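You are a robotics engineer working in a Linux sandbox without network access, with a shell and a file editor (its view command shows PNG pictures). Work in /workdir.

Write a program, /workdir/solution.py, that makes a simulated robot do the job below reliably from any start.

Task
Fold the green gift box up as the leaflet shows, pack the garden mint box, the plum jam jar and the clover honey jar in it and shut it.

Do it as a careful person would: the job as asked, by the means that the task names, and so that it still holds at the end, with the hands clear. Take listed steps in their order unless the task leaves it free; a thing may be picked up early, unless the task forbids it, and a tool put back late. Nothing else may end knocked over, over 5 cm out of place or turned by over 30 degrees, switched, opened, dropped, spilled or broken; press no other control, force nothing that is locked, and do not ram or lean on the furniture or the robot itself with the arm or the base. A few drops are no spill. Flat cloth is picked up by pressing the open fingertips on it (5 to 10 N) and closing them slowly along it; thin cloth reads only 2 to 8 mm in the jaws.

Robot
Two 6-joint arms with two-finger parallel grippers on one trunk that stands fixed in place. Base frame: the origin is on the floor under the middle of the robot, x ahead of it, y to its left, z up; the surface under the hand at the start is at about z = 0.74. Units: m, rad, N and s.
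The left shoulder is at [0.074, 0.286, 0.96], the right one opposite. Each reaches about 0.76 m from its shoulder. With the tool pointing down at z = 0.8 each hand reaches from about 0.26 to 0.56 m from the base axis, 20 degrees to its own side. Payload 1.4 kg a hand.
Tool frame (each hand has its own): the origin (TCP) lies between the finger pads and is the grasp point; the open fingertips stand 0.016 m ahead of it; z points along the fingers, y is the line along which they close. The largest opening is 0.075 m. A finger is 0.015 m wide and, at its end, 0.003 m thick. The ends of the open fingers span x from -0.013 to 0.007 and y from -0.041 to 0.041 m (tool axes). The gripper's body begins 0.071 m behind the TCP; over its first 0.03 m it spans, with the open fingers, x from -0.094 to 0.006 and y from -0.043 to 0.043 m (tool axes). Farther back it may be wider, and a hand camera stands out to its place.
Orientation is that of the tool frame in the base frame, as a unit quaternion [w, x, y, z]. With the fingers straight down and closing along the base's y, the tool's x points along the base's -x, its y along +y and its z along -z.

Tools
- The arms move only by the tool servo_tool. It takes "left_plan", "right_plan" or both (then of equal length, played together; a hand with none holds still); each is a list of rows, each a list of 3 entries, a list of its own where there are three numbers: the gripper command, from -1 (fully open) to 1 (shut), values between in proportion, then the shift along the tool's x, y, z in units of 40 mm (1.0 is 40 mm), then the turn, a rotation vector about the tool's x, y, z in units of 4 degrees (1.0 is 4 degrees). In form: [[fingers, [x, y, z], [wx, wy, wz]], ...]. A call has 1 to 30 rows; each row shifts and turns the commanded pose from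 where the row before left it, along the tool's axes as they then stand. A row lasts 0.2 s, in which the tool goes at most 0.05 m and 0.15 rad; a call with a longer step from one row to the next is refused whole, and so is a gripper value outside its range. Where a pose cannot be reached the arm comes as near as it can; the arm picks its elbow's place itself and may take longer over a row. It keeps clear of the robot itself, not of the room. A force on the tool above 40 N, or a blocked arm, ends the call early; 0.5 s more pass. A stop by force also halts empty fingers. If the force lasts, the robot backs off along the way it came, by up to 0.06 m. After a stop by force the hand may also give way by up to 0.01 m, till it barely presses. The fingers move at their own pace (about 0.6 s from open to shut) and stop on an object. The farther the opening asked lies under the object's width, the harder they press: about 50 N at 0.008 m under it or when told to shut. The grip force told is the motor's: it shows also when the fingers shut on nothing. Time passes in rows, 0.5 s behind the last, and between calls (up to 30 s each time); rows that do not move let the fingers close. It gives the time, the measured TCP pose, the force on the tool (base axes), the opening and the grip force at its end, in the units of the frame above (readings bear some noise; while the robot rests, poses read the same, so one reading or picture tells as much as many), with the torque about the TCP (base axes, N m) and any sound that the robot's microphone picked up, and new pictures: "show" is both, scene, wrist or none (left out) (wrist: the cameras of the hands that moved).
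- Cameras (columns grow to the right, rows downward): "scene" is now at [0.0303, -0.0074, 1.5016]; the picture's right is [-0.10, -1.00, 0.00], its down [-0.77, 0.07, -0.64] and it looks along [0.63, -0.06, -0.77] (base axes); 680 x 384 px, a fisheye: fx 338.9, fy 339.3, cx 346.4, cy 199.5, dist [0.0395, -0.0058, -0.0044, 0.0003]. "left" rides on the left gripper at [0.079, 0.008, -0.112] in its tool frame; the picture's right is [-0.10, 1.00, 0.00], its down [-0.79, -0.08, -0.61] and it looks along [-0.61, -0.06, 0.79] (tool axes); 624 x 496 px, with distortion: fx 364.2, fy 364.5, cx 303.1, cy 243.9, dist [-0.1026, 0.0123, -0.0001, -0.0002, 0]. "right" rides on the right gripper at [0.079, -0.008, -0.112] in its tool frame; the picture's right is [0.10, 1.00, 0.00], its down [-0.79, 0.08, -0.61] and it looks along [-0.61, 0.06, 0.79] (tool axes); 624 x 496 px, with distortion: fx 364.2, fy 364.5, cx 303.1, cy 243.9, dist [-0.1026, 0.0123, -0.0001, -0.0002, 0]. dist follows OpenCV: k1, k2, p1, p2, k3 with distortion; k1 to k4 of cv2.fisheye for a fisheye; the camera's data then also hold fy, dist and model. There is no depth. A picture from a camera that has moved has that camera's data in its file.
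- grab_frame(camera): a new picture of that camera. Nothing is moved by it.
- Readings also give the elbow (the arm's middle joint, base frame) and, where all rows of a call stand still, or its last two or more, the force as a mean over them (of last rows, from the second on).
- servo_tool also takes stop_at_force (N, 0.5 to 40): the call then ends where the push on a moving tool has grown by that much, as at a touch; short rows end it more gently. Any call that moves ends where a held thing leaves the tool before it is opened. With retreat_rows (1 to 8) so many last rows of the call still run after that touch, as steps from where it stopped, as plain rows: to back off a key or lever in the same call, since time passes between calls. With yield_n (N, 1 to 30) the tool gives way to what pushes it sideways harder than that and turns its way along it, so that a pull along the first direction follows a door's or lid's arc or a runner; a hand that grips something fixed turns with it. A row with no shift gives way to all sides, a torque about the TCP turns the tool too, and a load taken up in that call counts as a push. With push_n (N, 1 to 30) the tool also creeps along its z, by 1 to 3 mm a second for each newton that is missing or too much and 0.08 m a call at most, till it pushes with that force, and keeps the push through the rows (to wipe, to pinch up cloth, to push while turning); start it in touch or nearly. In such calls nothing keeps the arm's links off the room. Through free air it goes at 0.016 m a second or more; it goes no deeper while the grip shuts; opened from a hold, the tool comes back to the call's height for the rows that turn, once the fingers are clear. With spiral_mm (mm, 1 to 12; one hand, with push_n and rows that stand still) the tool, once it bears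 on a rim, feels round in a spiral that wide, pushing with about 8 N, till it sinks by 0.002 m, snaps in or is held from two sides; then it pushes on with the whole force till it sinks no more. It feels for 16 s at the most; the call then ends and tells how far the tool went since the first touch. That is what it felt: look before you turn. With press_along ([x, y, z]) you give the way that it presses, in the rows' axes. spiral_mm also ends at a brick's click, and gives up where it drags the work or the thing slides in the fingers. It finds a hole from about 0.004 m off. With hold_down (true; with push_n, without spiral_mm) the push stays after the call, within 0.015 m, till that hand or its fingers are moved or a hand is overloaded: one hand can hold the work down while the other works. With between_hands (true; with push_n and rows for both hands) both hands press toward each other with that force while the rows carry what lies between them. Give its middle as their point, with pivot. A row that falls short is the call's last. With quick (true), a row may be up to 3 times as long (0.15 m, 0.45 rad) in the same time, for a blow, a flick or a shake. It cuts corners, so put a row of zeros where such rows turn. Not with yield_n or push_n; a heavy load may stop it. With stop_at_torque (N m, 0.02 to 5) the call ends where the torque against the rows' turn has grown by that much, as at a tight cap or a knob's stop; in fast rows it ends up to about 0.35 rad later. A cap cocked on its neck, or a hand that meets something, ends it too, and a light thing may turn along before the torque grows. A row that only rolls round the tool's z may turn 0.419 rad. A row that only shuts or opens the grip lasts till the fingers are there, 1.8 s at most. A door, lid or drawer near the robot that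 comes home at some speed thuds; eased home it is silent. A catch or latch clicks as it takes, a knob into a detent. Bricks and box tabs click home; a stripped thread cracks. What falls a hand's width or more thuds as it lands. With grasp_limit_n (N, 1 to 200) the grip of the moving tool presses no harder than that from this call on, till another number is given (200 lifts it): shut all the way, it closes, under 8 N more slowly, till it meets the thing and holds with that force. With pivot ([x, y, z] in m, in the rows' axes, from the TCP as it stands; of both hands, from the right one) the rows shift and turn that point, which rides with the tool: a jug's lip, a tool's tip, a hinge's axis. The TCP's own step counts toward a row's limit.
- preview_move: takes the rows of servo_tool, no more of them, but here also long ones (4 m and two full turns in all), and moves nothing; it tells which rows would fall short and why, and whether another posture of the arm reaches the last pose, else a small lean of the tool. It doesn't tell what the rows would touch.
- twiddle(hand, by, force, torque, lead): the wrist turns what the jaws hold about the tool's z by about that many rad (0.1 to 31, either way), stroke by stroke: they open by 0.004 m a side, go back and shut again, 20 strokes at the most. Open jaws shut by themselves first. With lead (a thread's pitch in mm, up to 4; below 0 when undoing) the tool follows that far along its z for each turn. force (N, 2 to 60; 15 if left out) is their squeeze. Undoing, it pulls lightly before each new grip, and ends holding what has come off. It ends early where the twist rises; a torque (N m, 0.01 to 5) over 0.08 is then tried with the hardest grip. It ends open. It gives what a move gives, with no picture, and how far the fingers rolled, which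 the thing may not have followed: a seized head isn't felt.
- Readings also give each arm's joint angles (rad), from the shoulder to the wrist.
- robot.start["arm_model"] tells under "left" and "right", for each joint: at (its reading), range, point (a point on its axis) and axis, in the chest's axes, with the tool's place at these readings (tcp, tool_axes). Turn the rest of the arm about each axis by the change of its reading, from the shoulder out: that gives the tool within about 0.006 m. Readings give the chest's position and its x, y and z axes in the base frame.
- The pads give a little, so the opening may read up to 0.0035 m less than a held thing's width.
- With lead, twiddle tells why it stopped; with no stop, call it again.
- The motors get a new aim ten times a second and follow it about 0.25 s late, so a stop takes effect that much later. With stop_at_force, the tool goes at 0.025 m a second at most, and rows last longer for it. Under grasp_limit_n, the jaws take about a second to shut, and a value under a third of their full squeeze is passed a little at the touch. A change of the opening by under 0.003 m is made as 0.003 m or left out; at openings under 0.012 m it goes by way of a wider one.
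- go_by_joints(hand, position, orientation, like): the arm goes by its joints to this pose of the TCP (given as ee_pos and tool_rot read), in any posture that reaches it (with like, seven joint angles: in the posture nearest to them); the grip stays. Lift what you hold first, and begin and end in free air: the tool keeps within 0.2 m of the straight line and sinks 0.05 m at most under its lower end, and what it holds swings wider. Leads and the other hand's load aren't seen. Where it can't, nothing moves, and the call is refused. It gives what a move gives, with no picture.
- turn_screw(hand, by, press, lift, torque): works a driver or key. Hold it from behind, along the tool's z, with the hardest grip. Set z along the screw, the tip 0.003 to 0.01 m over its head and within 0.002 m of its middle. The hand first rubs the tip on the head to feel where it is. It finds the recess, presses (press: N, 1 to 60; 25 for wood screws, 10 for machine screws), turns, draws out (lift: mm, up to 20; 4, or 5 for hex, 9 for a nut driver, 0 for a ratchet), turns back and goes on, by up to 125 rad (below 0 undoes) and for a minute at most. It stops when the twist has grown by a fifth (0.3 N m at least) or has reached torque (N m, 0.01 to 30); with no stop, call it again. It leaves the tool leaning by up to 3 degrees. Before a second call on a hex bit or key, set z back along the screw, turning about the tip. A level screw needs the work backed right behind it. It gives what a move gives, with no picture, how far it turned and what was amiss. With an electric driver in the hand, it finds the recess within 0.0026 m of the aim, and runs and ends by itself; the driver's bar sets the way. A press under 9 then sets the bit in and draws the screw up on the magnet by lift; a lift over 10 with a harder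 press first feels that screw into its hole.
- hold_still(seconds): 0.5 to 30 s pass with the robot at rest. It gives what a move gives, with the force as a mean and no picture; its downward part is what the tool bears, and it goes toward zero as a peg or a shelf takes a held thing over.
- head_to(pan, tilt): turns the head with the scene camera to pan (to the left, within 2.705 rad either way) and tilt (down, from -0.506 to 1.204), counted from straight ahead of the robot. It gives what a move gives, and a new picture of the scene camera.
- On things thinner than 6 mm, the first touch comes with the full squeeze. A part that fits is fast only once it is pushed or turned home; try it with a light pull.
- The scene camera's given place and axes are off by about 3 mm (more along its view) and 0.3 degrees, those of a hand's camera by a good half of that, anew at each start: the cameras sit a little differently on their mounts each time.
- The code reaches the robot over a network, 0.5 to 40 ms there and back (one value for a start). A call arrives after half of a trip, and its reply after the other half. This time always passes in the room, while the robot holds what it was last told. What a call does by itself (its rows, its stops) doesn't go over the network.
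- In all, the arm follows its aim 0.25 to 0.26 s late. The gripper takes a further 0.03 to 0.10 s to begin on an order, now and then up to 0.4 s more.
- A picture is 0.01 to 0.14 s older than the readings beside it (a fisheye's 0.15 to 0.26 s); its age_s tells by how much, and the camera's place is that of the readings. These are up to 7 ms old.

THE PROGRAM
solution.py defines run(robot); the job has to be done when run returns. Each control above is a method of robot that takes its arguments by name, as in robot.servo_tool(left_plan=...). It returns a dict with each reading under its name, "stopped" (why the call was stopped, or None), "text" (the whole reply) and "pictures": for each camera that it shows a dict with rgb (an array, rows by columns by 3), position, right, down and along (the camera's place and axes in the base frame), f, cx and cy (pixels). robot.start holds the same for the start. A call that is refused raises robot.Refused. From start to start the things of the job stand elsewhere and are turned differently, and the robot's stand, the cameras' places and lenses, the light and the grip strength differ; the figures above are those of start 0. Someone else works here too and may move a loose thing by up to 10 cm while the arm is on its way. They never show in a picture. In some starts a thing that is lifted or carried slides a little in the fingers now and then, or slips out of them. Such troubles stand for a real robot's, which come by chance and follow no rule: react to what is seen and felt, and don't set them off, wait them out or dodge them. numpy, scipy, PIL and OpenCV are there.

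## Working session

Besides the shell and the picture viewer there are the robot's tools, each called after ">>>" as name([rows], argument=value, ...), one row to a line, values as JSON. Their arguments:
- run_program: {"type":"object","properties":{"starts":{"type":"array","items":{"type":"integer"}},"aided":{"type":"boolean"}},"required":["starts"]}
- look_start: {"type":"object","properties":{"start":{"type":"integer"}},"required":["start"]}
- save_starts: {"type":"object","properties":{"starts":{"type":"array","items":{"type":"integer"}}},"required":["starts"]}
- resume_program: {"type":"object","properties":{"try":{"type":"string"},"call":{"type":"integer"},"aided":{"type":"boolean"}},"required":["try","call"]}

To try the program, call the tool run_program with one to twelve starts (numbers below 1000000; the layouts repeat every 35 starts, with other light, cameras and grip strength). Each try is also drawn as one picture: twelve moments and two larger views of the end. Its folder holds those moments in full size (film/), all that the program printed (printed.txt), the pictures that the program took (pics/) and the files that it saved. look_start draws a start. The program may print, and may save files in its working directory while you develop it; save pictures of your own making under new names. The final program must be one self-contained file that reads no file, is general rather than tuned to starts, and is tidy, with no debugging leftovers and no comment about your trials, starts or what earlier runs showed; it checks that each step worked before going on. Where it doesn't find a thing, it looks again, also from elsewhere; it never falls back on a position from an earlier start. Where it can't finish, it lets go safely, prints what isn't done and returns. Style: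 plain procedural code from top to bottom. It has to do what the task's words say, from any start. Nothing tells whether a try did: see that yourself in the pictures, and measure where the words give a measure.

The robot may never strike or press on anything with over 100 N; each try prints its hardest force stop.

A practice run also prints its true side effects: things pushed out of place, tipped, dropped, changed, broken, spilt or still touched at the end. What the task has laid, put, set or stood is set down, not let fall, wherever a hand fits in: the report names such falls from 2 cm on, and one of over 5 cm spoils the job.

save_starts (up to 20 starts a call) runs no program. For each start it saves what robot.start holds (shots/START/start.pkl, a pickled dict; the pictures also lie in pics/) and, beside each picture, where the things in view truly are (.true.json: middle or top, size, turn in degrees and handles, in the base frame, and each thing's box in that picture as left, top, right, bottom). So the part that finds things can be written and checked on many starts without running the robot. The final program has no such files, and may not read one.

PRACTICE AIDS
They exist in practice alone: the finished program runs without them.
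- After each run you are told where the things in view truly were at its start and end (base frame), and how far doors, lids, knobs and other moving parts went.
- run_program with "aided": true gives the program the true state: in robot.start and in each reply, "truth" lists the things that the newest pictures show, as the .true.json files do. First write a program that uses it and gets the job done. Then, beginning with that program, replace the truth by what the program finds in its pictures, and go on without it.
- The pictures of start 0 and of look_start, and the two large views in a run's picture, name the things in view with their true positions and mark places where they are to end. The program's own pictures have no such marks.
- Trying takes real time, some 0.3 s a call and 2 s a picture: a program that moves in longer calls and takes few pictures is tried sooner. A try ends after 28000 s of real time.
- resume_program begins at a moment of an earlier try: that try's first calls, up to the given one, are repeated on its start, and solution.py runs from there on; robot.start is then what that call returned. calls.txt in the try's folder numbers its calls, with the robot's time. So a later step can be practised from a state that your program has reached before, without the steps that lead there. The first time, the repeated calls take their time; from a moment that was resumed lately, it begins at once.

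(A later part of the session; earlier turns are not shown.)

```bash
cd /workdir/dev && cat fold.py
```

```text
# ---------------------------------------------------------------- holding and carrying
def other(h):
    return 'left' if h == 'right' else 'right'
def own(h, R):
    """an orientation meant for the right side of the box, as the hand h needs it on its own side"""
    return R if h == 'right' else np.diag([-1, 1, 1]) @ R @ np.diag([1, -1, 1])
def across(h, v):
    return vec(*v) * [-SIDE[h], 1, 1]
def sided(h, p, R, width, force=NONE):
    return pose(across(h, p), own(h, R), width, across(h, force))
def finger(h, p, R, width, which, force=NONE):
    """like sided, but p is the straight edge of one fingertip, the one on the side 'which'"""
    return sided(h, vec(*p) - R @ [7, np.sign(R[:, 1] @ which) * width / 2, 0], R, width, force)
def stand_by(h, width=0):
    travel(h, sided(h, (215, 15, 135), hand(-25, -25, 15), width))
def withdraw(h):
    """eases off, lets go, and backs the hand out along its fingers"""
    p, R = tip(h)
    S[h].update(aim=(p, R, S[h]['opening'], NONE), target=S[h]['q'], contact=NONE)
    move(h, [(p, R, None, NONE)], rest=2)
    width = min(75, S[h]['width'] + 20) if S[h]['width'] > 1 else 0
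    move(h, [(p, R, width, NONE)], rest=3, grasp_limit_n=200)
    back = p - R[:, 2] * 0.06
    for place in (p + UP * 0.005 - R[:, 2] * 0.03, back, back + UP * np.clip(TABLE + 0.14 - back[2], 0, 0.1)):
        if reading_for(h, place - R @ TIP, R)[1] > 0 and np.min(place[0] + HULL @ R[0]) > 0.19:
            move(h, [(place, R, width, NONE)], speed=70)
    stand_by(h, 40)
def persist(step, *arguments, hands=SIDE, then={}):
    """does a step; after a mishap these hands back off, the creases are measured near the angles 'then', and the step is begun anew"""
    for tries_left in (2, 1, 0):
        try:
            return step(*arguments)
        except RuntimeError as trouble:
            if not tries_left:
                raise
            print('Trying again, as', trouble)
            for h in SIDE:
                if h not in hands:
                    move(h, [S[h]['aim']])
            for h in hands:
                withdraw(h)
            look(*hands, expect=then)
def hold_base(p, R, newtons):
    """the right hand's shut fingertips hold the base down"""
    travel('right', pose(vec(*p, 100) - R[:, 2] * [40, 40, 0], R, 0))
    look('right')
    move('right', [pose((*p, 16), R)])
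    settle('right', 2.5)
    move('right', [pose((*p, 3), R, 0, -3 * UP)], speed=30)
    bear('right', newtons)
def let_go(h, width=30, height=0.09):
    p, R, w, F = S[h]['aim']
    move(h, [(p, R, w, NONE)], rest=0)
    if width:
        move(h, [(p, R, width, NONE)], rest=2, grasp_limit_n=200)
    move(h, [(p + UP * 0.03, R, width, NONE), (p + UP * height - R[:, 2] * [0.04, 0.04, 0], R, width, NONE)])
def carry(h, goal):
    """slides the box, which this hand grips by a wall, to that place on the table"""
    for _ in range(3):
        look()
        way = goal - KNOWN[:3]
        if np.abs(way / [0.007, 0.012, 0.05]).max() < 1:
            return
        (_, _, w, F), (p, R), origin = S[h]['aim'], tip(h), box_frame()[0]
        p[2] = S[h]['aim'][0][2]
        keys = [(origin + [*way[:2] * t, 0.004] + rz(way[2] * t) @ (p - origin), rz(way[2] * t) @ R, w, NONE) for t in np.linspace(0, 1, 5)]
        move(h, keys, speed=60)
        settle(h, 3, 2)
        move(h, [(keys[-1][0] - UP * 0.004, keys[-1][1], w, F)], speed=60)
        KNOWN[:3] = goal
    look()
    check(np.abs((goal - KNOWN[:3]) / [0.02, 0.03, 0.15]).max() < 1, 'the box does not follow the hand')

# ---------------------------------------------------------------- bending the creases of the flat blank
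def springs_back_to(most):
    return 0.66 * most - 12
def pinch(name, at, camera, tilt, wanted):
    """one fingertip holds the card down at a crease while the other lifts the panel by its edge, till it stays that far up"""
    h, (_, _, out, outline) = 'left', PANELS[name]
    o = vec(cos(out), sin(out), 0)
    length = np.max((np.array(outline) - at) @ o[:2])
    start = length + 12
    def key(R, d, degrees, z=3, gap=start, width=start, press=0):
        T = turn([-o[1], o[0], 0], -degrees)
        return pose(vec(*at, z) - o * d + T @ (o * gap / 2 + UP * 7 * max(0, -R[2, 0])), T @ R, width, -UP * press)
    above = easiest(h, [[key(hand(camera, camera, lean), 5, a, z) for a, z in ((-3, 70), (-3, 3), (tilt, 3))] for lean in (0, 8, 16, 24, 32)])[0]
    R, likely = turn([-o[1], o[0], 0], -3) @ box_frame()[1].T @ above[1], angle(name)
    travel(h, above)
    for _ in range(5):
        look(h, expect={name: likely})
        raised = max(0, angle(name))
        if raised > wanted:
            return
        move(h, [key(R, 5, -3, 45), key(R, 5, -3, 14)])
        settle(h)
        move(h, [key(R, 5, -3, press=18)], speed=30)
        d = start / 2 - (local(tip(h)[0]) - vec(*at, 0)) @ o
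        move(h, [key(R, d, -3, gap=length * cos(raised) + d, width=0, press=18)], rest=5, grasp_limit_n=14)
        gap = S[h]['width'] + 2
        if gap > 0.7 * length:
            move(h, [key(R, d, a, gap=gap - 2 * sin(a), width=0, press=18) for a in np.linspace(2, tilt, 10)], speed=60, rest=2, grasp_limit_n=9)
            move(h, [key(R, d, a, gap=gap, width=0, press=18) for a in np.linspace(tilt, tilt * 0.6, 4)], speed=80, rest=0)
            move(h, [key(R, d, tilt * 0.6, press=8)], rest=2, grasp_limit_n=200)
            move(h, [key(R, d, tilt * 0.4, 15), key(R, d, 0, 20), key(R, d, 0, 80)])
            likely = springs_back_to(raised + tilt)
        else:
            move(h, [key(R, d, -3, 6), key(R, d, 0, 80)], grasp_limit_n=200)
    raise RuntimeError('the %s does not stay bent' % name)
def fold_back_ear(side):
    """the left hand raises a back ear, takes it by its faces and bends it over till it stays upright"""
    h, name, most = 'left', side + ' back ear', 148
    pinch(name, across(side, (94.9, 86, 0))[:2], -90, 58, 32)
    def key(degrees, r, width, press=0):
        R = turn([0, -SIDE[side], 0], 90 - degrees) @ hand(-90, -90, 41)
        return pose(across(side, (94.9 + r * cos(degrees), 97, 1.5 + r * sin(degrees))), R, width, -UP * press)
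    for _ in range(3):
        first = np.clip(angle(name) + 10, 50, 90)
        travel(h, key(first + 8, 100, 40))
        move(h, [key(first, 65, 40)])
        settle(h)
        move(h, [key(first, 28, 30)], speed=60)
        move(h, [key(first, 28, 0)], rest=5, grasp_limit_n=30)
        move(h, [key(a, 28, 0, 7) for a in np.linspace(first + 4, most, 8)], speed=90)
        wait(5)
        move(h, [key(a, 28, 0, 5) for a in (120, 92)])
        move(h, [key(90, 30, 30)], rest=2, grasp_limit_n=200)
        move(h, [key(90, 110, 50)])
        look(h, expect={name: 86})
        if angle(name) > 79:
            return
        most = min(162, most + 8)
    check(angle(name) > 72, 'the %s does not stay up' % name)
def bend_flaps():
    stand_by('left', 72)
    for name, at, tilt, wanted in (('right inner', (168.2, 0), 55, 13), ('left inner', (-168.2, 0), 55, 13), ('left wing', (-87.1, 190), 52, 11)):
        persist(pinch, name, at, -90, tilt, wanted, hands=['left'], then={name: 20})
def fold_back_ears():
    for side in ('right', 'left'):
        persist(fold_back_ear, side, hands=['left'], then={side + ' back ear': 70})
    stand_by('left', 75)

# ---------------------------------------------------------------- front wall and front ears
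def behind(wall, x, degrees, r):
    """a point on the outer face of the front (-1) or back (+1) wall"""
    return vec(x, wall * (59 + r * cos(degrees) + 1.5 * sin(degrees)), 1.5 + r * sin(degrees) - 1.5 * cos(degrees))
def spring(wall, degrees, r):
    """the push that the crease of that wall takes"""
    return vec(0, -wall * sin(degrees), cos(degrees)) * (100 + 1.6 * degrees) / r
def on_front(degrees, push=1, shift=NONE):
    """the left hand astride the front wall: its outer finger rides on the wall's edge, and later pushes on its face"""
    r, width, lean, below, more = (np.interp(degrees, (21, 35, 50, 65, 85, 100, 120, 135, 156), values) for values in (
        (62.6, 62.6, 62.6, 62.6, 62.6, 54, 54, 54, 54), (75, 75, 75, 75, 60, 45, 40, 32, 24), (4, 6, 9, 13, 17, 22, 26, 28, 28),
        (17, 17, 16, 14, 10, 0, 0, 0, 0), (0, 0, 0, 0, 0, 1, 1, 1.3, 1.7)))
    force = spring(-1, degrees, 54) * more if more else vec(0, 3.7, 1.3 * (degrees > 30))
    return finger('left', behind(-1, -14, degrees, r) - UP * below + shift, turn([1, 0, 0], lean) @ hand(0, 0, 43), width, [0, -1, 0], force * push)
def brace(x, y):
    """the holding right hand adds this push along the table"""
    p, R, w, F = S['right']['aim']
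    move('right', [(p, R, w, box_frame()[1] @ vec(x, y, F[2]))], rest=0)
def raise_front():
    h, most = 'left', 156
    pinch('front', (-35, -59), 180, 50, 29)
    stand_by('left', 75)
    stand_by('right')
    hold_base((79, 32), hand(-12, -12, 37), 27)
    for _ in range(3):
        first = angle('front')
        travel(h, on_front(first, 0, (0, -7, 80)))
        look(h)
        move(h, [on_front(first, 0, (0, -7, 0))])
        settle(h)
        brace(0, -3)
        move(h, [on_front(a) for a in (first, 35, 50, 65, 85) if a >= first], speed=50)
        move(h, [on_front(a) for a in (100, 120, 135, most)], speed=70)
        settle(h, 2, 3)
        wait(10)
        brace(0, 0)
        move(h, [on_front(120, 0, (0, -3, 0)), on_front(100, 0, (0, -5, 0)), on_front(85, 0, (0, -12, 0)), on_front(85, 0, (0, -12, 60))])
        look(h, expect={'front': 89, 'left front ear': -28, 'right front ear': -28})
        if not 72 < angle('front') < 85:
            break
        most = min(164, most + 5)
    check(angle('front') > 81, 'the front wall does not stay up')
    let_go('right', 0)
    stand_by('right')
def grip_front(h):
    def key(r, width, press=0):
        return sided(h, behind(-1, 58, angle('front'), r) + [0, 1.5, 0], turn([1, 0, 0], 90 - angle('front')) @ hand(0, 0, 32), width, -UP * press)
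    travel(h, key(115, 40))
    look(h)
    move(h, [key(38, 36)])
    settle(h)
    move(h, [key(38, 0)], rest=5, grasp_limit_n=25)
    check(1 < S[h]['width'] < 8, 'the front wall is not in the %s hand' % h)
    move(h, [key(38, 0, 14)])
def fold_front_ear(h):
    """shut fingertips sweep the ear in, while the other hand holds the front wall"""
    name, most = h + ' front ear', 142
    grip_front(other(h))
    carry(other(h), workplace(-60 if h == 'right' else -68))
    def key(degrees, r=42, push=1, gap=0, lift=0):
        along, normal = vec(cos(degrees), sin(degrees), 0), vec(sin(degrees), -cos(degrees), 0)
        p = turn([1, 0, 0], 5) @ (vec(94.9, 0, 24 + lift) + along * r + normal * (6 + gap)) + [0, -59, 1.5]
        return sided(h, p, hand(-12, -8, 36), 0, -normal * 100 / r * push)
    for _ in range(3):
        first = angle(name)
        travel(h, key(first, 45, 0, 24, 70))
        move(h, [key(first, 42, 0, 20)], rest=0)
        move(h, [key(a) for a in np.linspace(first, most, 11)], speed=70)
        settle(h, 2.5, 2)
        wait(4)
        move(h, [key(a, push=0) for a in (105, 85, 65)] + [key(55, 50, 0, 25, 25), key(40, 50, 0, 25, 80)])
        look(h, expect={name: 82})
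        if angle(name) > 77:
            break
        most = min(156, most + 9)
    check(angle(name) > 70, 'the %s does not stay in' % name)
    stand_by(h, 40)
    if h == 'left':
        carry('right', workplace(-50))
    let_go(other(h))
    stand_by(other(h))
def fold_front():
    persist(raise_front, then={'front': 60})
def fold_front_ears():
    for h in ('right', 'left'):
        persist(fold_front_ear, h, then={h + ' front ear': 60})

# ---------------------------------------------------------------- back wall and side walls
def on_lid(degrees, x, width, dip=0, above=0, push=0, press=0, pitch=None):
    """the left hand at the lid's side, its lower finger at the outer face of the lid or its wing"""
    pitch = np.interp(degrees, (20, 37, 50, 65, 77), (-20, 2, 11, 19, 22)) if pitch is None else pitch
    R = turn([1, 0, 0], degrees - 90) @ turn(UP, -dip) @ hand(0, 0, 90 - pitch)
    inward = vec(0, -sin(degrees), cos(degrees))
    p = behind(1, x, degrees, 121) + inward * (above + 1.5 * (width == 0))
    return finger('left', p, R, width, -inward, spring(1, degrees, 121) * push - UP * press)
def on_wing_root(degrees, width=0, push=1):
    dip = np.interp(degrees, (0, 24, 50, 77), (28, 25, 14, 6))
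    return on_lid(degrees, 102, width, dip, 15 * np.tan(np.radians(dip)), push)
def grip_wing():
    """the left hand's lower finger goes under the raised wing, and the jaws take it"""
    h = 'left'
    look(h, expect={'left wing': angle('left wing')})
    back, dip = max(0, angle('back')), np.clip(angle('left wing') + 6, 28, 42)
    def low(x, above, press=0):
        return on_lid(back, x, 40, dip, above, press=press)
    move(h, [low(165, 9)])
    settle(h, 2.5)
    move(h, [low(160, 3, 3), low(125, 3, 2)], speed=40, rest=0)
    move(h, [low(102, 7)], speed=40)
    settle(h, 3)
    move(h, [low(102, 8)[:2] + (8, NONE), on_wing_root(back + 1, push=0)], speed=60, rest=4, grasp_limit_n=30)
    return S[h]['width'] > 1
def raise_back():
    """the left hand lifts the lid by its wing, which brings the back wall up, and takes hold of the lid"""
    h = 'left'
    hold_base((-5, 30), hand(0, -30, 36), 16)
    for _ in range(3):
        travel(h, on_lid(max(0, angle('back')), 175, 40, 28, 80))
        if grip_wing():
            first = angle('back')
            move(h, [on_wing_root(max(a, first), push=push) for a, push in ((4, 2), (14, 2), (22, 1))], speed=70)
            settle(h, 3)
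            move(h, [on_wing_root(max(a, first)) for a in (22, 30, 37, 50, 65, 77, 90)], speed=60, grasp_limit_n=8)
            settle(h, 3)
            move(h, [on_wing_root(77, push=0.5)], speed=60)
            look(expect={'back': 77, 'left wing': 6})
            move(h, [on_wing_root(77, 22, 0.5)], rest=2)
            move(h, [on_lid(77, 74, 22, 3, push=0.5)], speed=50)
            settle(h, 3)
            move(h, [on_lid(77, 74, 0, push=0.5)], rest=5, grasp_limit_n=30)
            look(expect={'back': 77, 'lid': 0, 'left wing': 3})
            if S[h]['width'] > 1 and angle('back') > 65:
                move(h, [on_lid(77, 74, 0, press=4)])
                let_go('right', 0, 0.11)
                stand_by('right')
                return
        release_lid()
        look(h, expect={'back': 25, 'left wing': 25})
    raise RuntimeError('the back wall does not come up')
def on_inner(outer, inner, r):
    """a point on the outside of the right inner wall, and the direction into it"""
    top = max(0, min(inner / 2, inner - 22))
    R, t = folded({'right outer': outer, 'right top': top, 'right inner': inner - top})['right inner']
    return R @ [168.2 + r, 20, 0] + t, R[:, 2]
def at_side(h, p, lean, width, force=NONE, pitch=30):
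    return finger(h, p, turn([0, 1, 0], lean) @ hand(-90, -90, pitch), width, [-1, 0, 0], force)
def side_angles(h, outer, top, inner):
    return {h + ' outer': outer, h + ' top': top, h + ' inner': inner}
def roll_side(h):
    """one stroke raises the outer wall and rolls the inner wall over the ears"""
    def push(outer, inner, lean, width, pitch, gap=0):
        p, n = on_inner(outer, inner, 43)
        return at_side(h, p - (3 + gap) * n, lean, width, NONE if gap else 3.3 * n if outer < 90 else (-1, 0, -3.3), pitch)
    outer, inner = angle(h + ' outer'), angle(h + ' top') + angle(h + ' inner')
    stations = [(30, 70, 32, 20, 38), (50, 72, 32, 72, 46), (72, 76, 30, 72, 48), (90, 86, 24, 60, 48)]
    if outer < 12:
        edge = on_inner(0, inner, 60.3)[0]
        travel(h, at_side(h, edge + [14, 0, 70], 32, 0))
        look(h)
        move(h, [at_side(h, (*edge[:2] + [14, 0], 7), 32, 0)])
        settle(h)
        keys = [at_side(h, np.maximum(on_inner(o, max(i, inner), 60.3)[0] + [2, 0, -18], 7), 32, 0, (-4, 0, 0)) for o, i in ((0, 0), (1, 40), (4, 55), (14, 66))]
    else:
        first = (outer, inner, 32, np.interp(outer, (30, 50), (20, 72)), 46)
        travel(h, push(*first, gap=70))
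        look(h)
        move(h, [push(*first, gap=10)])
        settle(h)
        keys, stations = [push(*first)], [(o, max(i, inner), *more) for o, i, *more in stations if o > min(outer, 89)]
    if h == 'left':
        brace(-4, 0)
    move(h, keys, speed=50)
    move(h, [push(*station) for station in stations], speed=50, grasp_limit_n=15)
    look(expect=side_angles(h, 88, 10, 80))
    if h == 'left':
        brace(0, 0)
    else:
        move('left', [on_lid(101, 74, 0, press=4)], speed=60)
        settle('left')
        look(expect={'back': 88, 'lid': 10})
    move(h, [push(90, 110, 14, 54, 48), push(90, 130, 6, 42, 49), push(90, 150, 0, 30, 50)], speed=50, grasp_limit_n=15)
    believe({h + ' front ear': 90, h + ' back ear': 90, **side_angles(h, 90, 20, 130)})
    check(np.linalg.norm(tip(h)[0] - S[h]['aim'][0]) < 0.016, 'the %s inner wall does not go down' % h)
def latch_side(h):
    """the palm presses the double wall down while the jaws line its tabs up with the slots, till they click"""
    def clamp(width, press, z=16, rest=3, grip=200):
        move(h, [at_side(h, (95 - width / 2, 20, z), 0, width, -UP * press, 50)], speed=40, rest=rest, grasp_limit_n=grip)
    look()
    S[h]['contact'], S['clicks'] = vec(0.007, 0, -0.083), 0
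    clamp(0, 0, 34, 5)
    check(5 < S[h]['width'] < 14, 'the %s wall is not between the jaws' % h)
    clamp(34, 0, 34, 1)
    clamp(34, 6)
    light = bear(h, 9)
    for _ in range(4):
        check(local(tip(h)[0])[2] < 36, 'the hand does not sit down on the %s wall' % h)
        clamp(34, light)
        hard = bear(h, 30)
        clamp(34, hard, rest=15)
        clamp(34, light - 3, rest=1)
        clamp(0, light - 3, rest=5)
        clamp(0, hard - 6, rest=2)
        hard = bear(h, 30)
        for width, grip, rest in ((0, 12, 2), (0, 5, 12), (16, 30, 8)):
            clamp(width, hard, rest=rest, grip=grip)
        if S['clicks'] > 1:
            break
    move(h, [at_side(h, (84, 20, 28), 0, 24, pitch=50)], speed=30, rest=2, grasp_limit_n=200)
    S[h]['contact'] = NONE
    move(h, [at_side(h, (80, 0, 90), 0, 30, pitch=40), at_side(h, (175, -12, 105), 0, 30, pitch=35)])
    check(S['clicks'], 'the %s tabs have not clicked' % h)
    believe(side_angles(h, 90, 90, 90))
    S['bent'] -= {h + ' ' + part for part in ('outer', 'top', 'inner', 'front ear', 'back ear')}
def fold_side(h):
    roll_side(h)
    latch_side(h)
def grip_side(h, y=-12, pitch=30, press=12):
    travel(h, at_side(h, (75, y - 20, 110), 0, 40, pitch=pitch))
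    look(h)
    move(h, [at_side(h, (76, y, 32), 0, 38, pitch=pitch)])
    settle(h)
    move(h, [at_side(h, (95, y, 32), 0, 0, pitch=pitch)], rest=5, grasp_limit_n=30)
    check(5 < S[h]['width'] < 15, 'the %s wall is not in the hand' % h)
    move(h, [at_side(h, (95, y, 32), 0, 0, -press * UP, pitch)])
def release_side(h):
    move(h, [(*S[h]['aim'][:3], NONE)], rest=0)
    move(h, [(*S[h]['aim'][:2], 30, NONE)], rest=2, grasp_limit_n=200)
    move(h, [pose(local(S[h]['aim'][0]) + across(h, shift), box_frame()[1].T @ S[h]['aim'][1], 30) for shift in ((0, -12, 45), (90, -25, 75))])
def release_lid():
    move('left', [(*S['left']['aim'][:2], 50, NONE)], rest=3, grasp_limit_n=200)
    degrees = angle('back')
    move('left', [on_lid(degrees + 6, 165, 50, 28 * cos(degrees), pitch=np.interp(degrees, (0, 80), (-20, 52)))])
    stand_by('left')
def fold_back_and_right():
    if np.abs((workplace(-50) - KNOWN[:3]) / [0.02, 0.03, 0.15]).max() > 1:
        grip_front('right')
        carry('right', workplace(-50))
        let_go('right')
    raise_back()
    persist(fold_side, 'right', hands=['right'], then=side_angles('right', 50, 5, 70))
    stand_by('right', 40)
    release_lid()
    look('left', expect={'back': 88, 'lid': 0, 'left wing': 8})
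def fold_left():
    grip_side('right', press=20)
    carry('right', vec(0.41, 0.17, np.radians(-88)))
    if angle('left top') < 90:
        persist(fold_side, 'left', hands=['left'], then=side_angles('left', 50, 5, 70))
        stand_by('left')
    carry('right', vec(0.4, 0.12, np.radians(-82)))
    release_side('right')
def fold_right_side():
    persist(fold_back_and_right, then={'back': 45, 'lid': 0, 'left wing': 15, **side_angles('right', 30, 5, 50)})
def fold_left_side():
    persist(fold_left, then=side_angles('left', 30, 5, 50))
```

```bash
cd /workdir/dev && cat vis.py see.py
```

```text
# ---------------------------------------------------------------- the box (mm: x right, y toward the lid)
CARD = 3.0
def mirrored(half):
    return half + [(-x, y) for x, y in half[::-1]]
# name: parent, a point of the crease, azimuth in which the panel lies from it, outline in the flat blank
PANELS = {'base': (None, (0, 0), 0, mirrored([(98.3, -59), (98.3, 59)])),
          'front': ('base', (0, -59), -90, mirrored([(10, -121.6), (94.9, -121.6), (94.9, -59)])),
          'back': ('base', (0, 59), 90, mirrored([(94.9, 59), (94.9, 122)])),
          'lid': ('back', (0, 122), 90, mirrored([(87.1, 122), (87.1, 236.4)])),
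          'tuck': ('lid', (0, 236.4), 90, mirrored([(82.5, 236.4), (81.6, 277), (75.3, 287), (64, 292.7)]))}
for side, s in SIDE.items():
    EAR = [(94.9, 63), (146, 64), (149.4, 68), (149.4, 103.7), (125, 117.3), (94.9, 120.7)]
    for name, parent, crease, outline in (
            ('front ear', 'front', 94.9, [(x, -y) for x, y in EAR]),
            ('back ear', 'back', 94.9, EAR),
            ('outer', 'base', 98.3, [(98.3, -60.5), (161.3, -60.5), (161.3, 60.5), (98.3, 60.5)]),
            ('top', side + ' outer', 161.3, [(161.3, -56.4), (168.2, -56.4), (168.2, 56.4), (161.3, 56.4)]),
            ('inner', side + ' top', 168.2, [(168.2, -56.4), (228.5, -53), (228.5, 53), (168.2, 56.4)]),
            ('wing', 'lid', 87.1, [(87.1, 123.4), (105.7, 131), (118.3, 141.5), (131.7, 158.5), (140.5, 174), (140.4, 210.5), (87.1, 230)])):
        PANELS[side + ' ' + name] = (parent, (-s * crease, 0), 90 + 90 * s, [(-s * x, y) for x, y in outline])

def folded(angles):
    """for each panel the turn and shift that take it from the flat blank to its place"""
    placed = {'base': (np.eye(3), np.zeros(3))}
    for name, (parent, crease, out, _) in PANELS.items():
        if parent:
            R, t = placed[parent]
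            F, c = turn([sin(out), -cos(out), 0], angles.get(name, 0)), vec(*crease, CARD / 2)
            placed[name] = R @ F, t + R @ (c - F @ c)
    return placed

# ---------------------------------------------------------------- seeing the box
NAMES = list(PANELS)
def blank_map():
    """the number of the panel at each millimetre of the flat blank, -1 beside it"""
    image = np.full((600, 600), -1, np.int16)
    for i, name in enumerate(NAMES):
        cv2.fillPoly(image, [np.int32((np.array(PANELS[name][3]) + [300, 200]) * 16)], i, shift=4)
    return image
BLANK = blank_map()
def panel_at(xy):
    i = np.clip(np.rint(xy + [300, 200]), 0, 599).astype(int)
    return BLANK[i[..., 1], i[..., 0]]
def blank_edges():
    """points along the panels' edges: the panel, the place, the outward normal, and whether the edge is cut"""
    rows = []
    for i, name in enumerate(NAMES):
        outline = np.array(PANELS[name][3], float)
        for a, b in zip(outline, np.roll(outline, -1, 0)):
            length = np.linalg.norm(b - a)
            out = vec(b[1] - a[1], a[0] - b[0]) / length
            out *= np.sign(out @ (a - outline.mean(0)))
            for s in np.arange(3 + (length - 6) % 6 / 2, length - 2.9, 6):
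                p = a + (b - a) * s / length
                tab = abs(p[0]) > 225 and 17 < abs(p[1]) < 45
                if not tab and np.hypot(p[0], p[1] + 121.6) > 13:
                    rows.append([i, *p, CARD / 2, *out, 0, panel_at(p + 1.2 * out) < 0])
    rows = np.array(rows)
    return rows[:, 0].astype(int), rows[:, 1:4], rows[:, 4:7], rows[:, 7] > 0
EDGE_PANEL, EDGE_POINT, EDGE_OUT, EDGE_CUT = blank_edges()
def carried_by(name):
    return {name} | (carried_by(PANELS[name][0]) if PANELS[name][0] else set())
CARRIES = np.array([[crease in carried_by(name) for crease in NAMES[1:]] for name in NAMES])

# what is estimated: the box's x, y and turn, its crease angles, then for each camera the errors of its mount and of the arm under it
BOX = 2 + len(NAMES)
SLOT = {'scene': slice(BOX, BOX + 6), 'left': slice(BOX + 6, BOX + 36), 'right': slice(BOX + 36, BOX + 66)}
ARM_DOUBT = np.r_[[0.002] * 3, [0.003] * 3, [0.007] * 3, [0.01] * 3, [0.035] * 6, 0.001, 0.002, 0.002, 0.006, 0.01, 0.005, 0.001, 0.001, 0.001, 0.002, 0.003, 0.005]
DOUBT = np.diag(np.r_[[0.02] * 3, [0.002] * (BOX - 3), [0.003] * 3, [0.005] * 3, ARM_DOUBT, ARM_DOUBT] ** 2)
KNOWN = np.zeros(len(DOUBT))
def angle(name):
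    return np.degrees(KNOWN[2 + NAMES.index(name)])
def panels_in_room():
    origin, Q = box_frame()
    placed = folded({name: angle(name) for name in NAMES[1:]})
    return np.array([Q @ placed[name][0] for name in NAMES]), np.array([origin + Q @ placed[name][1] / 1000 for name in NAMES])
def wooden(red, green, blue):
    brown = (red - blue > 0.28) & (green - red < -0.07)
    return brown & (green > np.percentile(np.r_[green[brown], 5], 75) - 0.7)
def snap(camera):
    return as_view(camera, S['robot'].grab_frame(camera=camera)['pictures'][camera])
def as_view(camera, picture):
    """a picture with its greenness and the look of wood at each pixel"""
    view = dict(picture, camera=camera, slip=np.zeros(6), axes=np.c_[picture['right'], picture['down'], picture['along']])
    red, green, blue = np.log(cv2.GaussianBlur(picture['rgb'].astype(np.float32), (0, 0), 0.7) + 8).transpose(2, 0, 1)
    view['green'], view['wood'] = green - red, np.float32(wooden(red, green, blue))
    if camera in SIDE:
        offset, turned = S[camera]['eye']
        R = view['axes'] @ turned.T
        view['q'] = ik(camera, picture['position'] - R @ offset, R)[0]
    return view
def camera_pose(view):
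    """the camera's true place and axes, and how they shift and turn with each of its errors"""
    h, errors = view['camera'], KNOWN[SLOT[view['camera']]]
    if h in SIDE:
        p, R = true_pose(h, view['q'])
        C, A = p + R @ S[h]['eye'][0], R @ S[h]['eye'][1]
    else:
        C, A = vec(*view['position']), view['axes']
    C, A = C + A @ errors[:3] + view['slip'][:3], from_vector(view['slip'][3:]) @ A @ from_vector(errors[3:6])
    moves = [np.c_[A.T, np.zeros((3, 3))], np.c_[np.zeros((3, 3)), A.T]]
    if h in SIDE:
        points, axes, _ = frames(h, view['q'] + joint_error(h, view['q']))
        joints, g = np.c_[np.cross(axes, C - points), axes], gravity(h, view['q'])[:, None]
        moves += [np.eye(3, 6), np.c_[np.cross(np.eye(3), C - shoulder(h)), np.eye(3)], joints, joints * g, joints * np.tanh(g / 0.1)]
    return C, A, np.vstack(moves)
def project(view, q):
    """the pixels of points that are given in the camera's axes"""
    k, r = view['dist'], np.hypot(q[..., 0], q[..., 1]) + 1e-9
    t = np.arctan2(r, q[..., 2])
    if view['model'] == 'fisheye':
        scale = t * np.polyval([*k[3::-1], 1], t * t) / r
    else:
        t = np.tan(np.minimum(t, 1.05))
        scale = t * np.polyval([k[4], k[1], k[0], 1], t * t) / r
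    return np.stack([view['f'] * q[..., 0] * scale + view['cx'], view['fy'] * q[..., 1] * scale + view['cy']], -1)
def pick(image, pixels):
    pixels = np.float32(pixels)
    return cv2.remap(image, pixels[..., 0], pixels[..., 1], cv2.INTER_LINEAR)
def first_hit(C, P, turns, shifts, spared):
    """how far from the camera the rays toward these points meet the card, as a share of the points' distance"""
    start, way = np.einsum('kj,kji->ki', C - shifts, turns) * 1000, (P - C) @ turns * 1000
    share = (CARD / 2 - start[:, None, 2]) / (way[..., 2] + 1e-9)
    number = np.arange(len(NAMES))[:, None]
    hit = (panel_at(start[:, None, :2] + share[..., None] * way[..., :2]) == number) & (share > 0) & (number != spared)
    return np.where(hit, share, np.inf).min(0)
def match_edges(view, reach, turns, shifts, chosen):
    """seeks the card's edges within so many pixels of where they should be; gives points, panels, gradients, offsets and how many are belied"""
    C, A, _ = camera_pose(view)
    panel, R = EDGE_PANEL[chosen], turns[EDGE_PANEL[chosen]]
    P = np.einsum('nij,nj->ni', R, EDGE_POINT[chosen] / 1000) + shifts[panel]
    out = np.einsum('nij,nj->ni', R, EDGE_OUT[chosen])
    distance = np.linalg.norm(P - C, axis=1)
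    ray, face = (P - C) / distance[:, None], R[:, :, 2]
    face = -face * np.sign((face * ray).sum(1))[:, None]
    side = np.cross(np.cross(face, out), ray)
    side *= (np.sign((side * out).sum(1)) / (np.linalg.norm(side, axis=1) + 1e-9))[:, None]
    band = -(face * side).sum(1) * CARD / 1000
    rim = P + np.where(EDGE_CUT[chosen, None], face, side) * CARD / 2000
    pixel = project(view, (rim - C) @ A)
    normal = project(view, (rim + side * 0.001 - C) @ A) - pixel
    gain = np.linalg.norm(normal, axis=1) * 1000 + 1e-6
    band = np.where(EDGE_CUT[chosen], np.maximum(band, 0), 0) * gain
    seen = ((pixel > 4) & (pixel < np.array(view['green'].shape[::-1]) - 5)).all(1) & (distance > 0.06) & (gain > 200)
    seen &= first_hit(C, P, turns, shifts, panel) > 1 - 0.004 / distance
    backed = np.isfinite(first_hit(C, rim + side * ((band + 3) / gain)[:, None], turns, shifts, -1))
    seen &= np.isfinite(first_hit(C, rim - side * (2.5 / gain)[:, None], turns, shifts, -1)) & (~backed | (band > 0.9))
    if not seen.any():
        return np.zeros((0, 3)), panel[:0], np.zeros((0, 3)), np.zeros(0), 0
    P, panel, pixel, normal, side, gain, band, backed = (a[seen] for a in (P, panel, pixel, normal, side, gain, band, backed))
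    stride = np.where(backed, np.maximum(0.5, band / 6), 0.5)[:, None]
    n = int(2 * reach) + 1
    offsets = np.arange(-n - 12, n + 13) * stride
    line = pixel[:, None] + (offsets + (backed * band / 2)[:, None])[..., None] * (normal * 1000 / gain[:, None])[:, None]
    green, wood = pick(view['green'], line), pick(view['wood'], line)
    def at(profile, k):
        return profile[:, 12 + k:profile.shape[1] - 12 + k]
    def strength(k):
        return np.where(backed[:, None], np.minimum(at(green, k - 7), at(green, k + 7)) - at(green, k), at(green, k - 2) - at(green, k + 2))
    before, here, after = strength(-1), strength(0), strength(1)
    beyond = np.where(backed[:, None], at(green, 7) > 0.15, np.maximum(at(wood, 6), at(wood, 12) * (band > 2)[:, None]) > 0.5)
    found = (here > 0.1) & (here >= before) & (here > after) & (at(green, -6) > 0.15) & beyond & (np.abs(at(offsets, 0)) <= reach)
    exact = at(offsets, 0) + stride * (before - after) / (2 * np.minimum(before + after - 2 * here, -1e-6))
    best = np.where(found, np.abs(exact) - 2 * here, np.inf).argmin(1)
    offset, ok = exact[np.arange(len(P)), best], found.any(1)
    belied = ~ok & ((wood[:, n + 6] > 0.5) | (green[:, n + 9:n + 19].min(1) > 0.2))
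    return P[ok], panel[ok], (side * gain[:, None])[ok], offset[ok], belied.sum()
def fit(views, reaches, prior, free=len(KNOWN)):
    """moves the estimate till the card's edges lie on those in the pictures; gives its new doubt and the number of edges that agree"""
    weight = np.linalg.inv(DOUBT[:free, :free])
    for reach in reaches:
        turns, shifts = panels_in_room()
        parents = [NAMES.index(PANELS[name][0]) for name in NAMES[1:]]
        hinges = np.array([turns[k] @ vec(*PANELS[name][1], CARD / 2) / 1000 + shifts[k] for k, name in zip(parents, NAMES[1:])])
        axes = np.array([turns[k] @ vec(sin(PANELS[name][2]), -cos(PANELS[name][2]), 0) for k, name in zip(parents, NAMES[1:])])
        H, b, own, agree = weight.copy(), weight @ (prior - KNOWN)[:free], [], 0
        for view in views:
            P, panel, g, offset, view['belied'] = match_edges(view, reach, turns, shifts, EDGE_PANEL >= 0)
            C, _, moves = camera_pose(view)
            J, K = np.zeros((len(P), len(KNOWN))), -np.c_[g, np.cross(P - C, g)]
            J[:, :2], J[:, 2] = g[:, :2], np.cross(P - shifts[0], g)[:, 2]
            J[:, 3:BOX] = (np.cross(axes, P[:, None] - hinges) * g[:, None]).sum(2) * CARRIES[panel]
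            J[:, SLOT[view['camera']]] = K @ moves.T
            w = 0.5 / (1 + (offset / max(0.8, reach / 3)) ** 2) / max(1, reach / 4)
            J, loose = J[:, :free], np.diag(1 / np.repeat((0.0007, 0.0025) if view['camera'] in SIDE else (0.0003, 0.0005), 3) ** 2)
            U, V, c = np.linalg.inv(K.T * w @ K + loose), K.T * w @ J, K.T * w @ offset - loose @ view['slip']
            H += J.T * w @ J - V.T @ U @ V
            b += J.T * w @ offset - V.T @ U @ c
            own.append((U, V, c))
            view['agree'] = (np.abs(offset) < 1.2).sum()
            agree += view['agree']
        step = np.linalg.solve(H, b)
        KNOWN[:free] += step
        for view, (U, V, c) in zip(views, own):
            view['slip'] += U @ (c - V @ step)
    return np.linalg.inv(H), agree
def search_box(views, span, step, turn_span, turn_step):
    """tries the box all around the present estimate and keeps the pose that covers most green and least wood"""
    flat = np.mgrid[-230:231:23, -115:300:23].reshape(2, -1).T
    panel = panel_at(flat)
    flat, panel = np.c_[flat, np.full(len(flat), CARD)][panel >= 0], panel[panel >= 0]
    turns, shifts = panels_in_room()
    P = np.einsum('nij,nj->ni', turns[panel], flat / 1000) + shifts[panel] - shifts[0]
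    grid = np.mgrid[-span:span + 1e-6:step, -span:span + 1e-6:step, 0:1].reshape(3, -1).T
    yaws = np.radians(np.arange(-turn_span, turn_span + 0.1, turn_step))
    score = np.zeros((len(yaws), len(grid))) - 20 * np.linalg.norm(grid, axis=1) - np.abs(yaws)[:, None]
    for view in views:
        C, A, _ = camera_pose(view)
        evidence = np.float32(view['green'] > 0.15) - view['wood']
        for i, yaw in enumerate(yaws):
            score[i] += pick(evidence, project(view, (grid[:, None] + P @ rz(yaw).T + shifts[0] - C) @ A)).sum(1)
    i, k = np.unravel_index(score.argmax(), score.shape)
    KNOWN[:3] += [*grid[k, :2], yaws[i]]
    return score.max() / len(P)
def search_crease(views, name, low, high):
    """tries a crease at all angles of this range and keeps the one whose edges agree best"""
    i, likely = NAMES.index(name), angle(name)
    chosen, scores = CARRIES[EDGE_PANEL, i - 1], {}
    for degrees in np.arange(low, high + 1, 3):
        KNOWN[2 + i] = np.radians(degrees)
        turns, shifts = panels_in_room()
        scores[degrees] = -0.03 * abs(degrees - likely)
        for view in views:
            offset, belied = match_edges(view, 4, turns, shifts, chosen)[3:]
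            scores[degrees] += np.exp(-(offset / 2.5) ** 2).sum() - 0.5 * belied
    best = max(scores, key=scores.get)
    KNOWN[2 + i] = np.radians(best)
    return scores[best]
def loosen(creases):
    """from now on the box and these creases may lie otherwise than believed; gives the belief"""
    DOUBT[:BOX] = DOUBT[:, :BOX] = 0
    DOUBT[:BOX, :BOX] = np.diag(np.r_[0.01, 0.01, 0.1, np.radians([creases.get(name, 0.1) for name in NAMES[1:]])] ** 2)
    return KNOWN.copy()
def look(*hands, expect={}):
    """finds the box anew, and measures the creases that have been worked; expect holds their likely angles"""
    views = [snap(camera) for camera in ('scene', *hands)]
    ranges = {name: (min(angle(name), likely) - 12, max(angle(name), likely) + 24) for name, likely in expect.items()}
    believe(expect)
    belief = loosen({name: 20 if name in expect else 2 for name in [*S['bent'], *expect]})
    for span, step, turn_span, turn_step in ((0.02, 0.005, 9, 3), (0.13, 0.013, 48, 6)):
        KNOWN[:] = belief
        search_box(views, span, step, turn_span, turn_step)
        prior = np.r_[KNOWN[:3], belief[3:]]
        fit(views, (12, 8, 5, 3), prior, BOX)
        for name in expect:
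            search_crease(views, name, *ranges[name])
            prior[2 + NAMES.index(name)] = KNOWN[2 + NAMES.index(name)]
        agree = fit(views, (4, 3, 2, 2), prior, BOX)[1]
        if agree > 40 + 2 * sum(view['belied'] for view in views):
            S['bent'] |= set(expect)
            return views
    KNOWN[:] = belief
    raise RuntimeError('the box is not seen as expected')
def believe(angles):
    for name, degrees in angles.items():
        KNOWN[2 + NAMES.index(name)] = np.radians(degrees)
```

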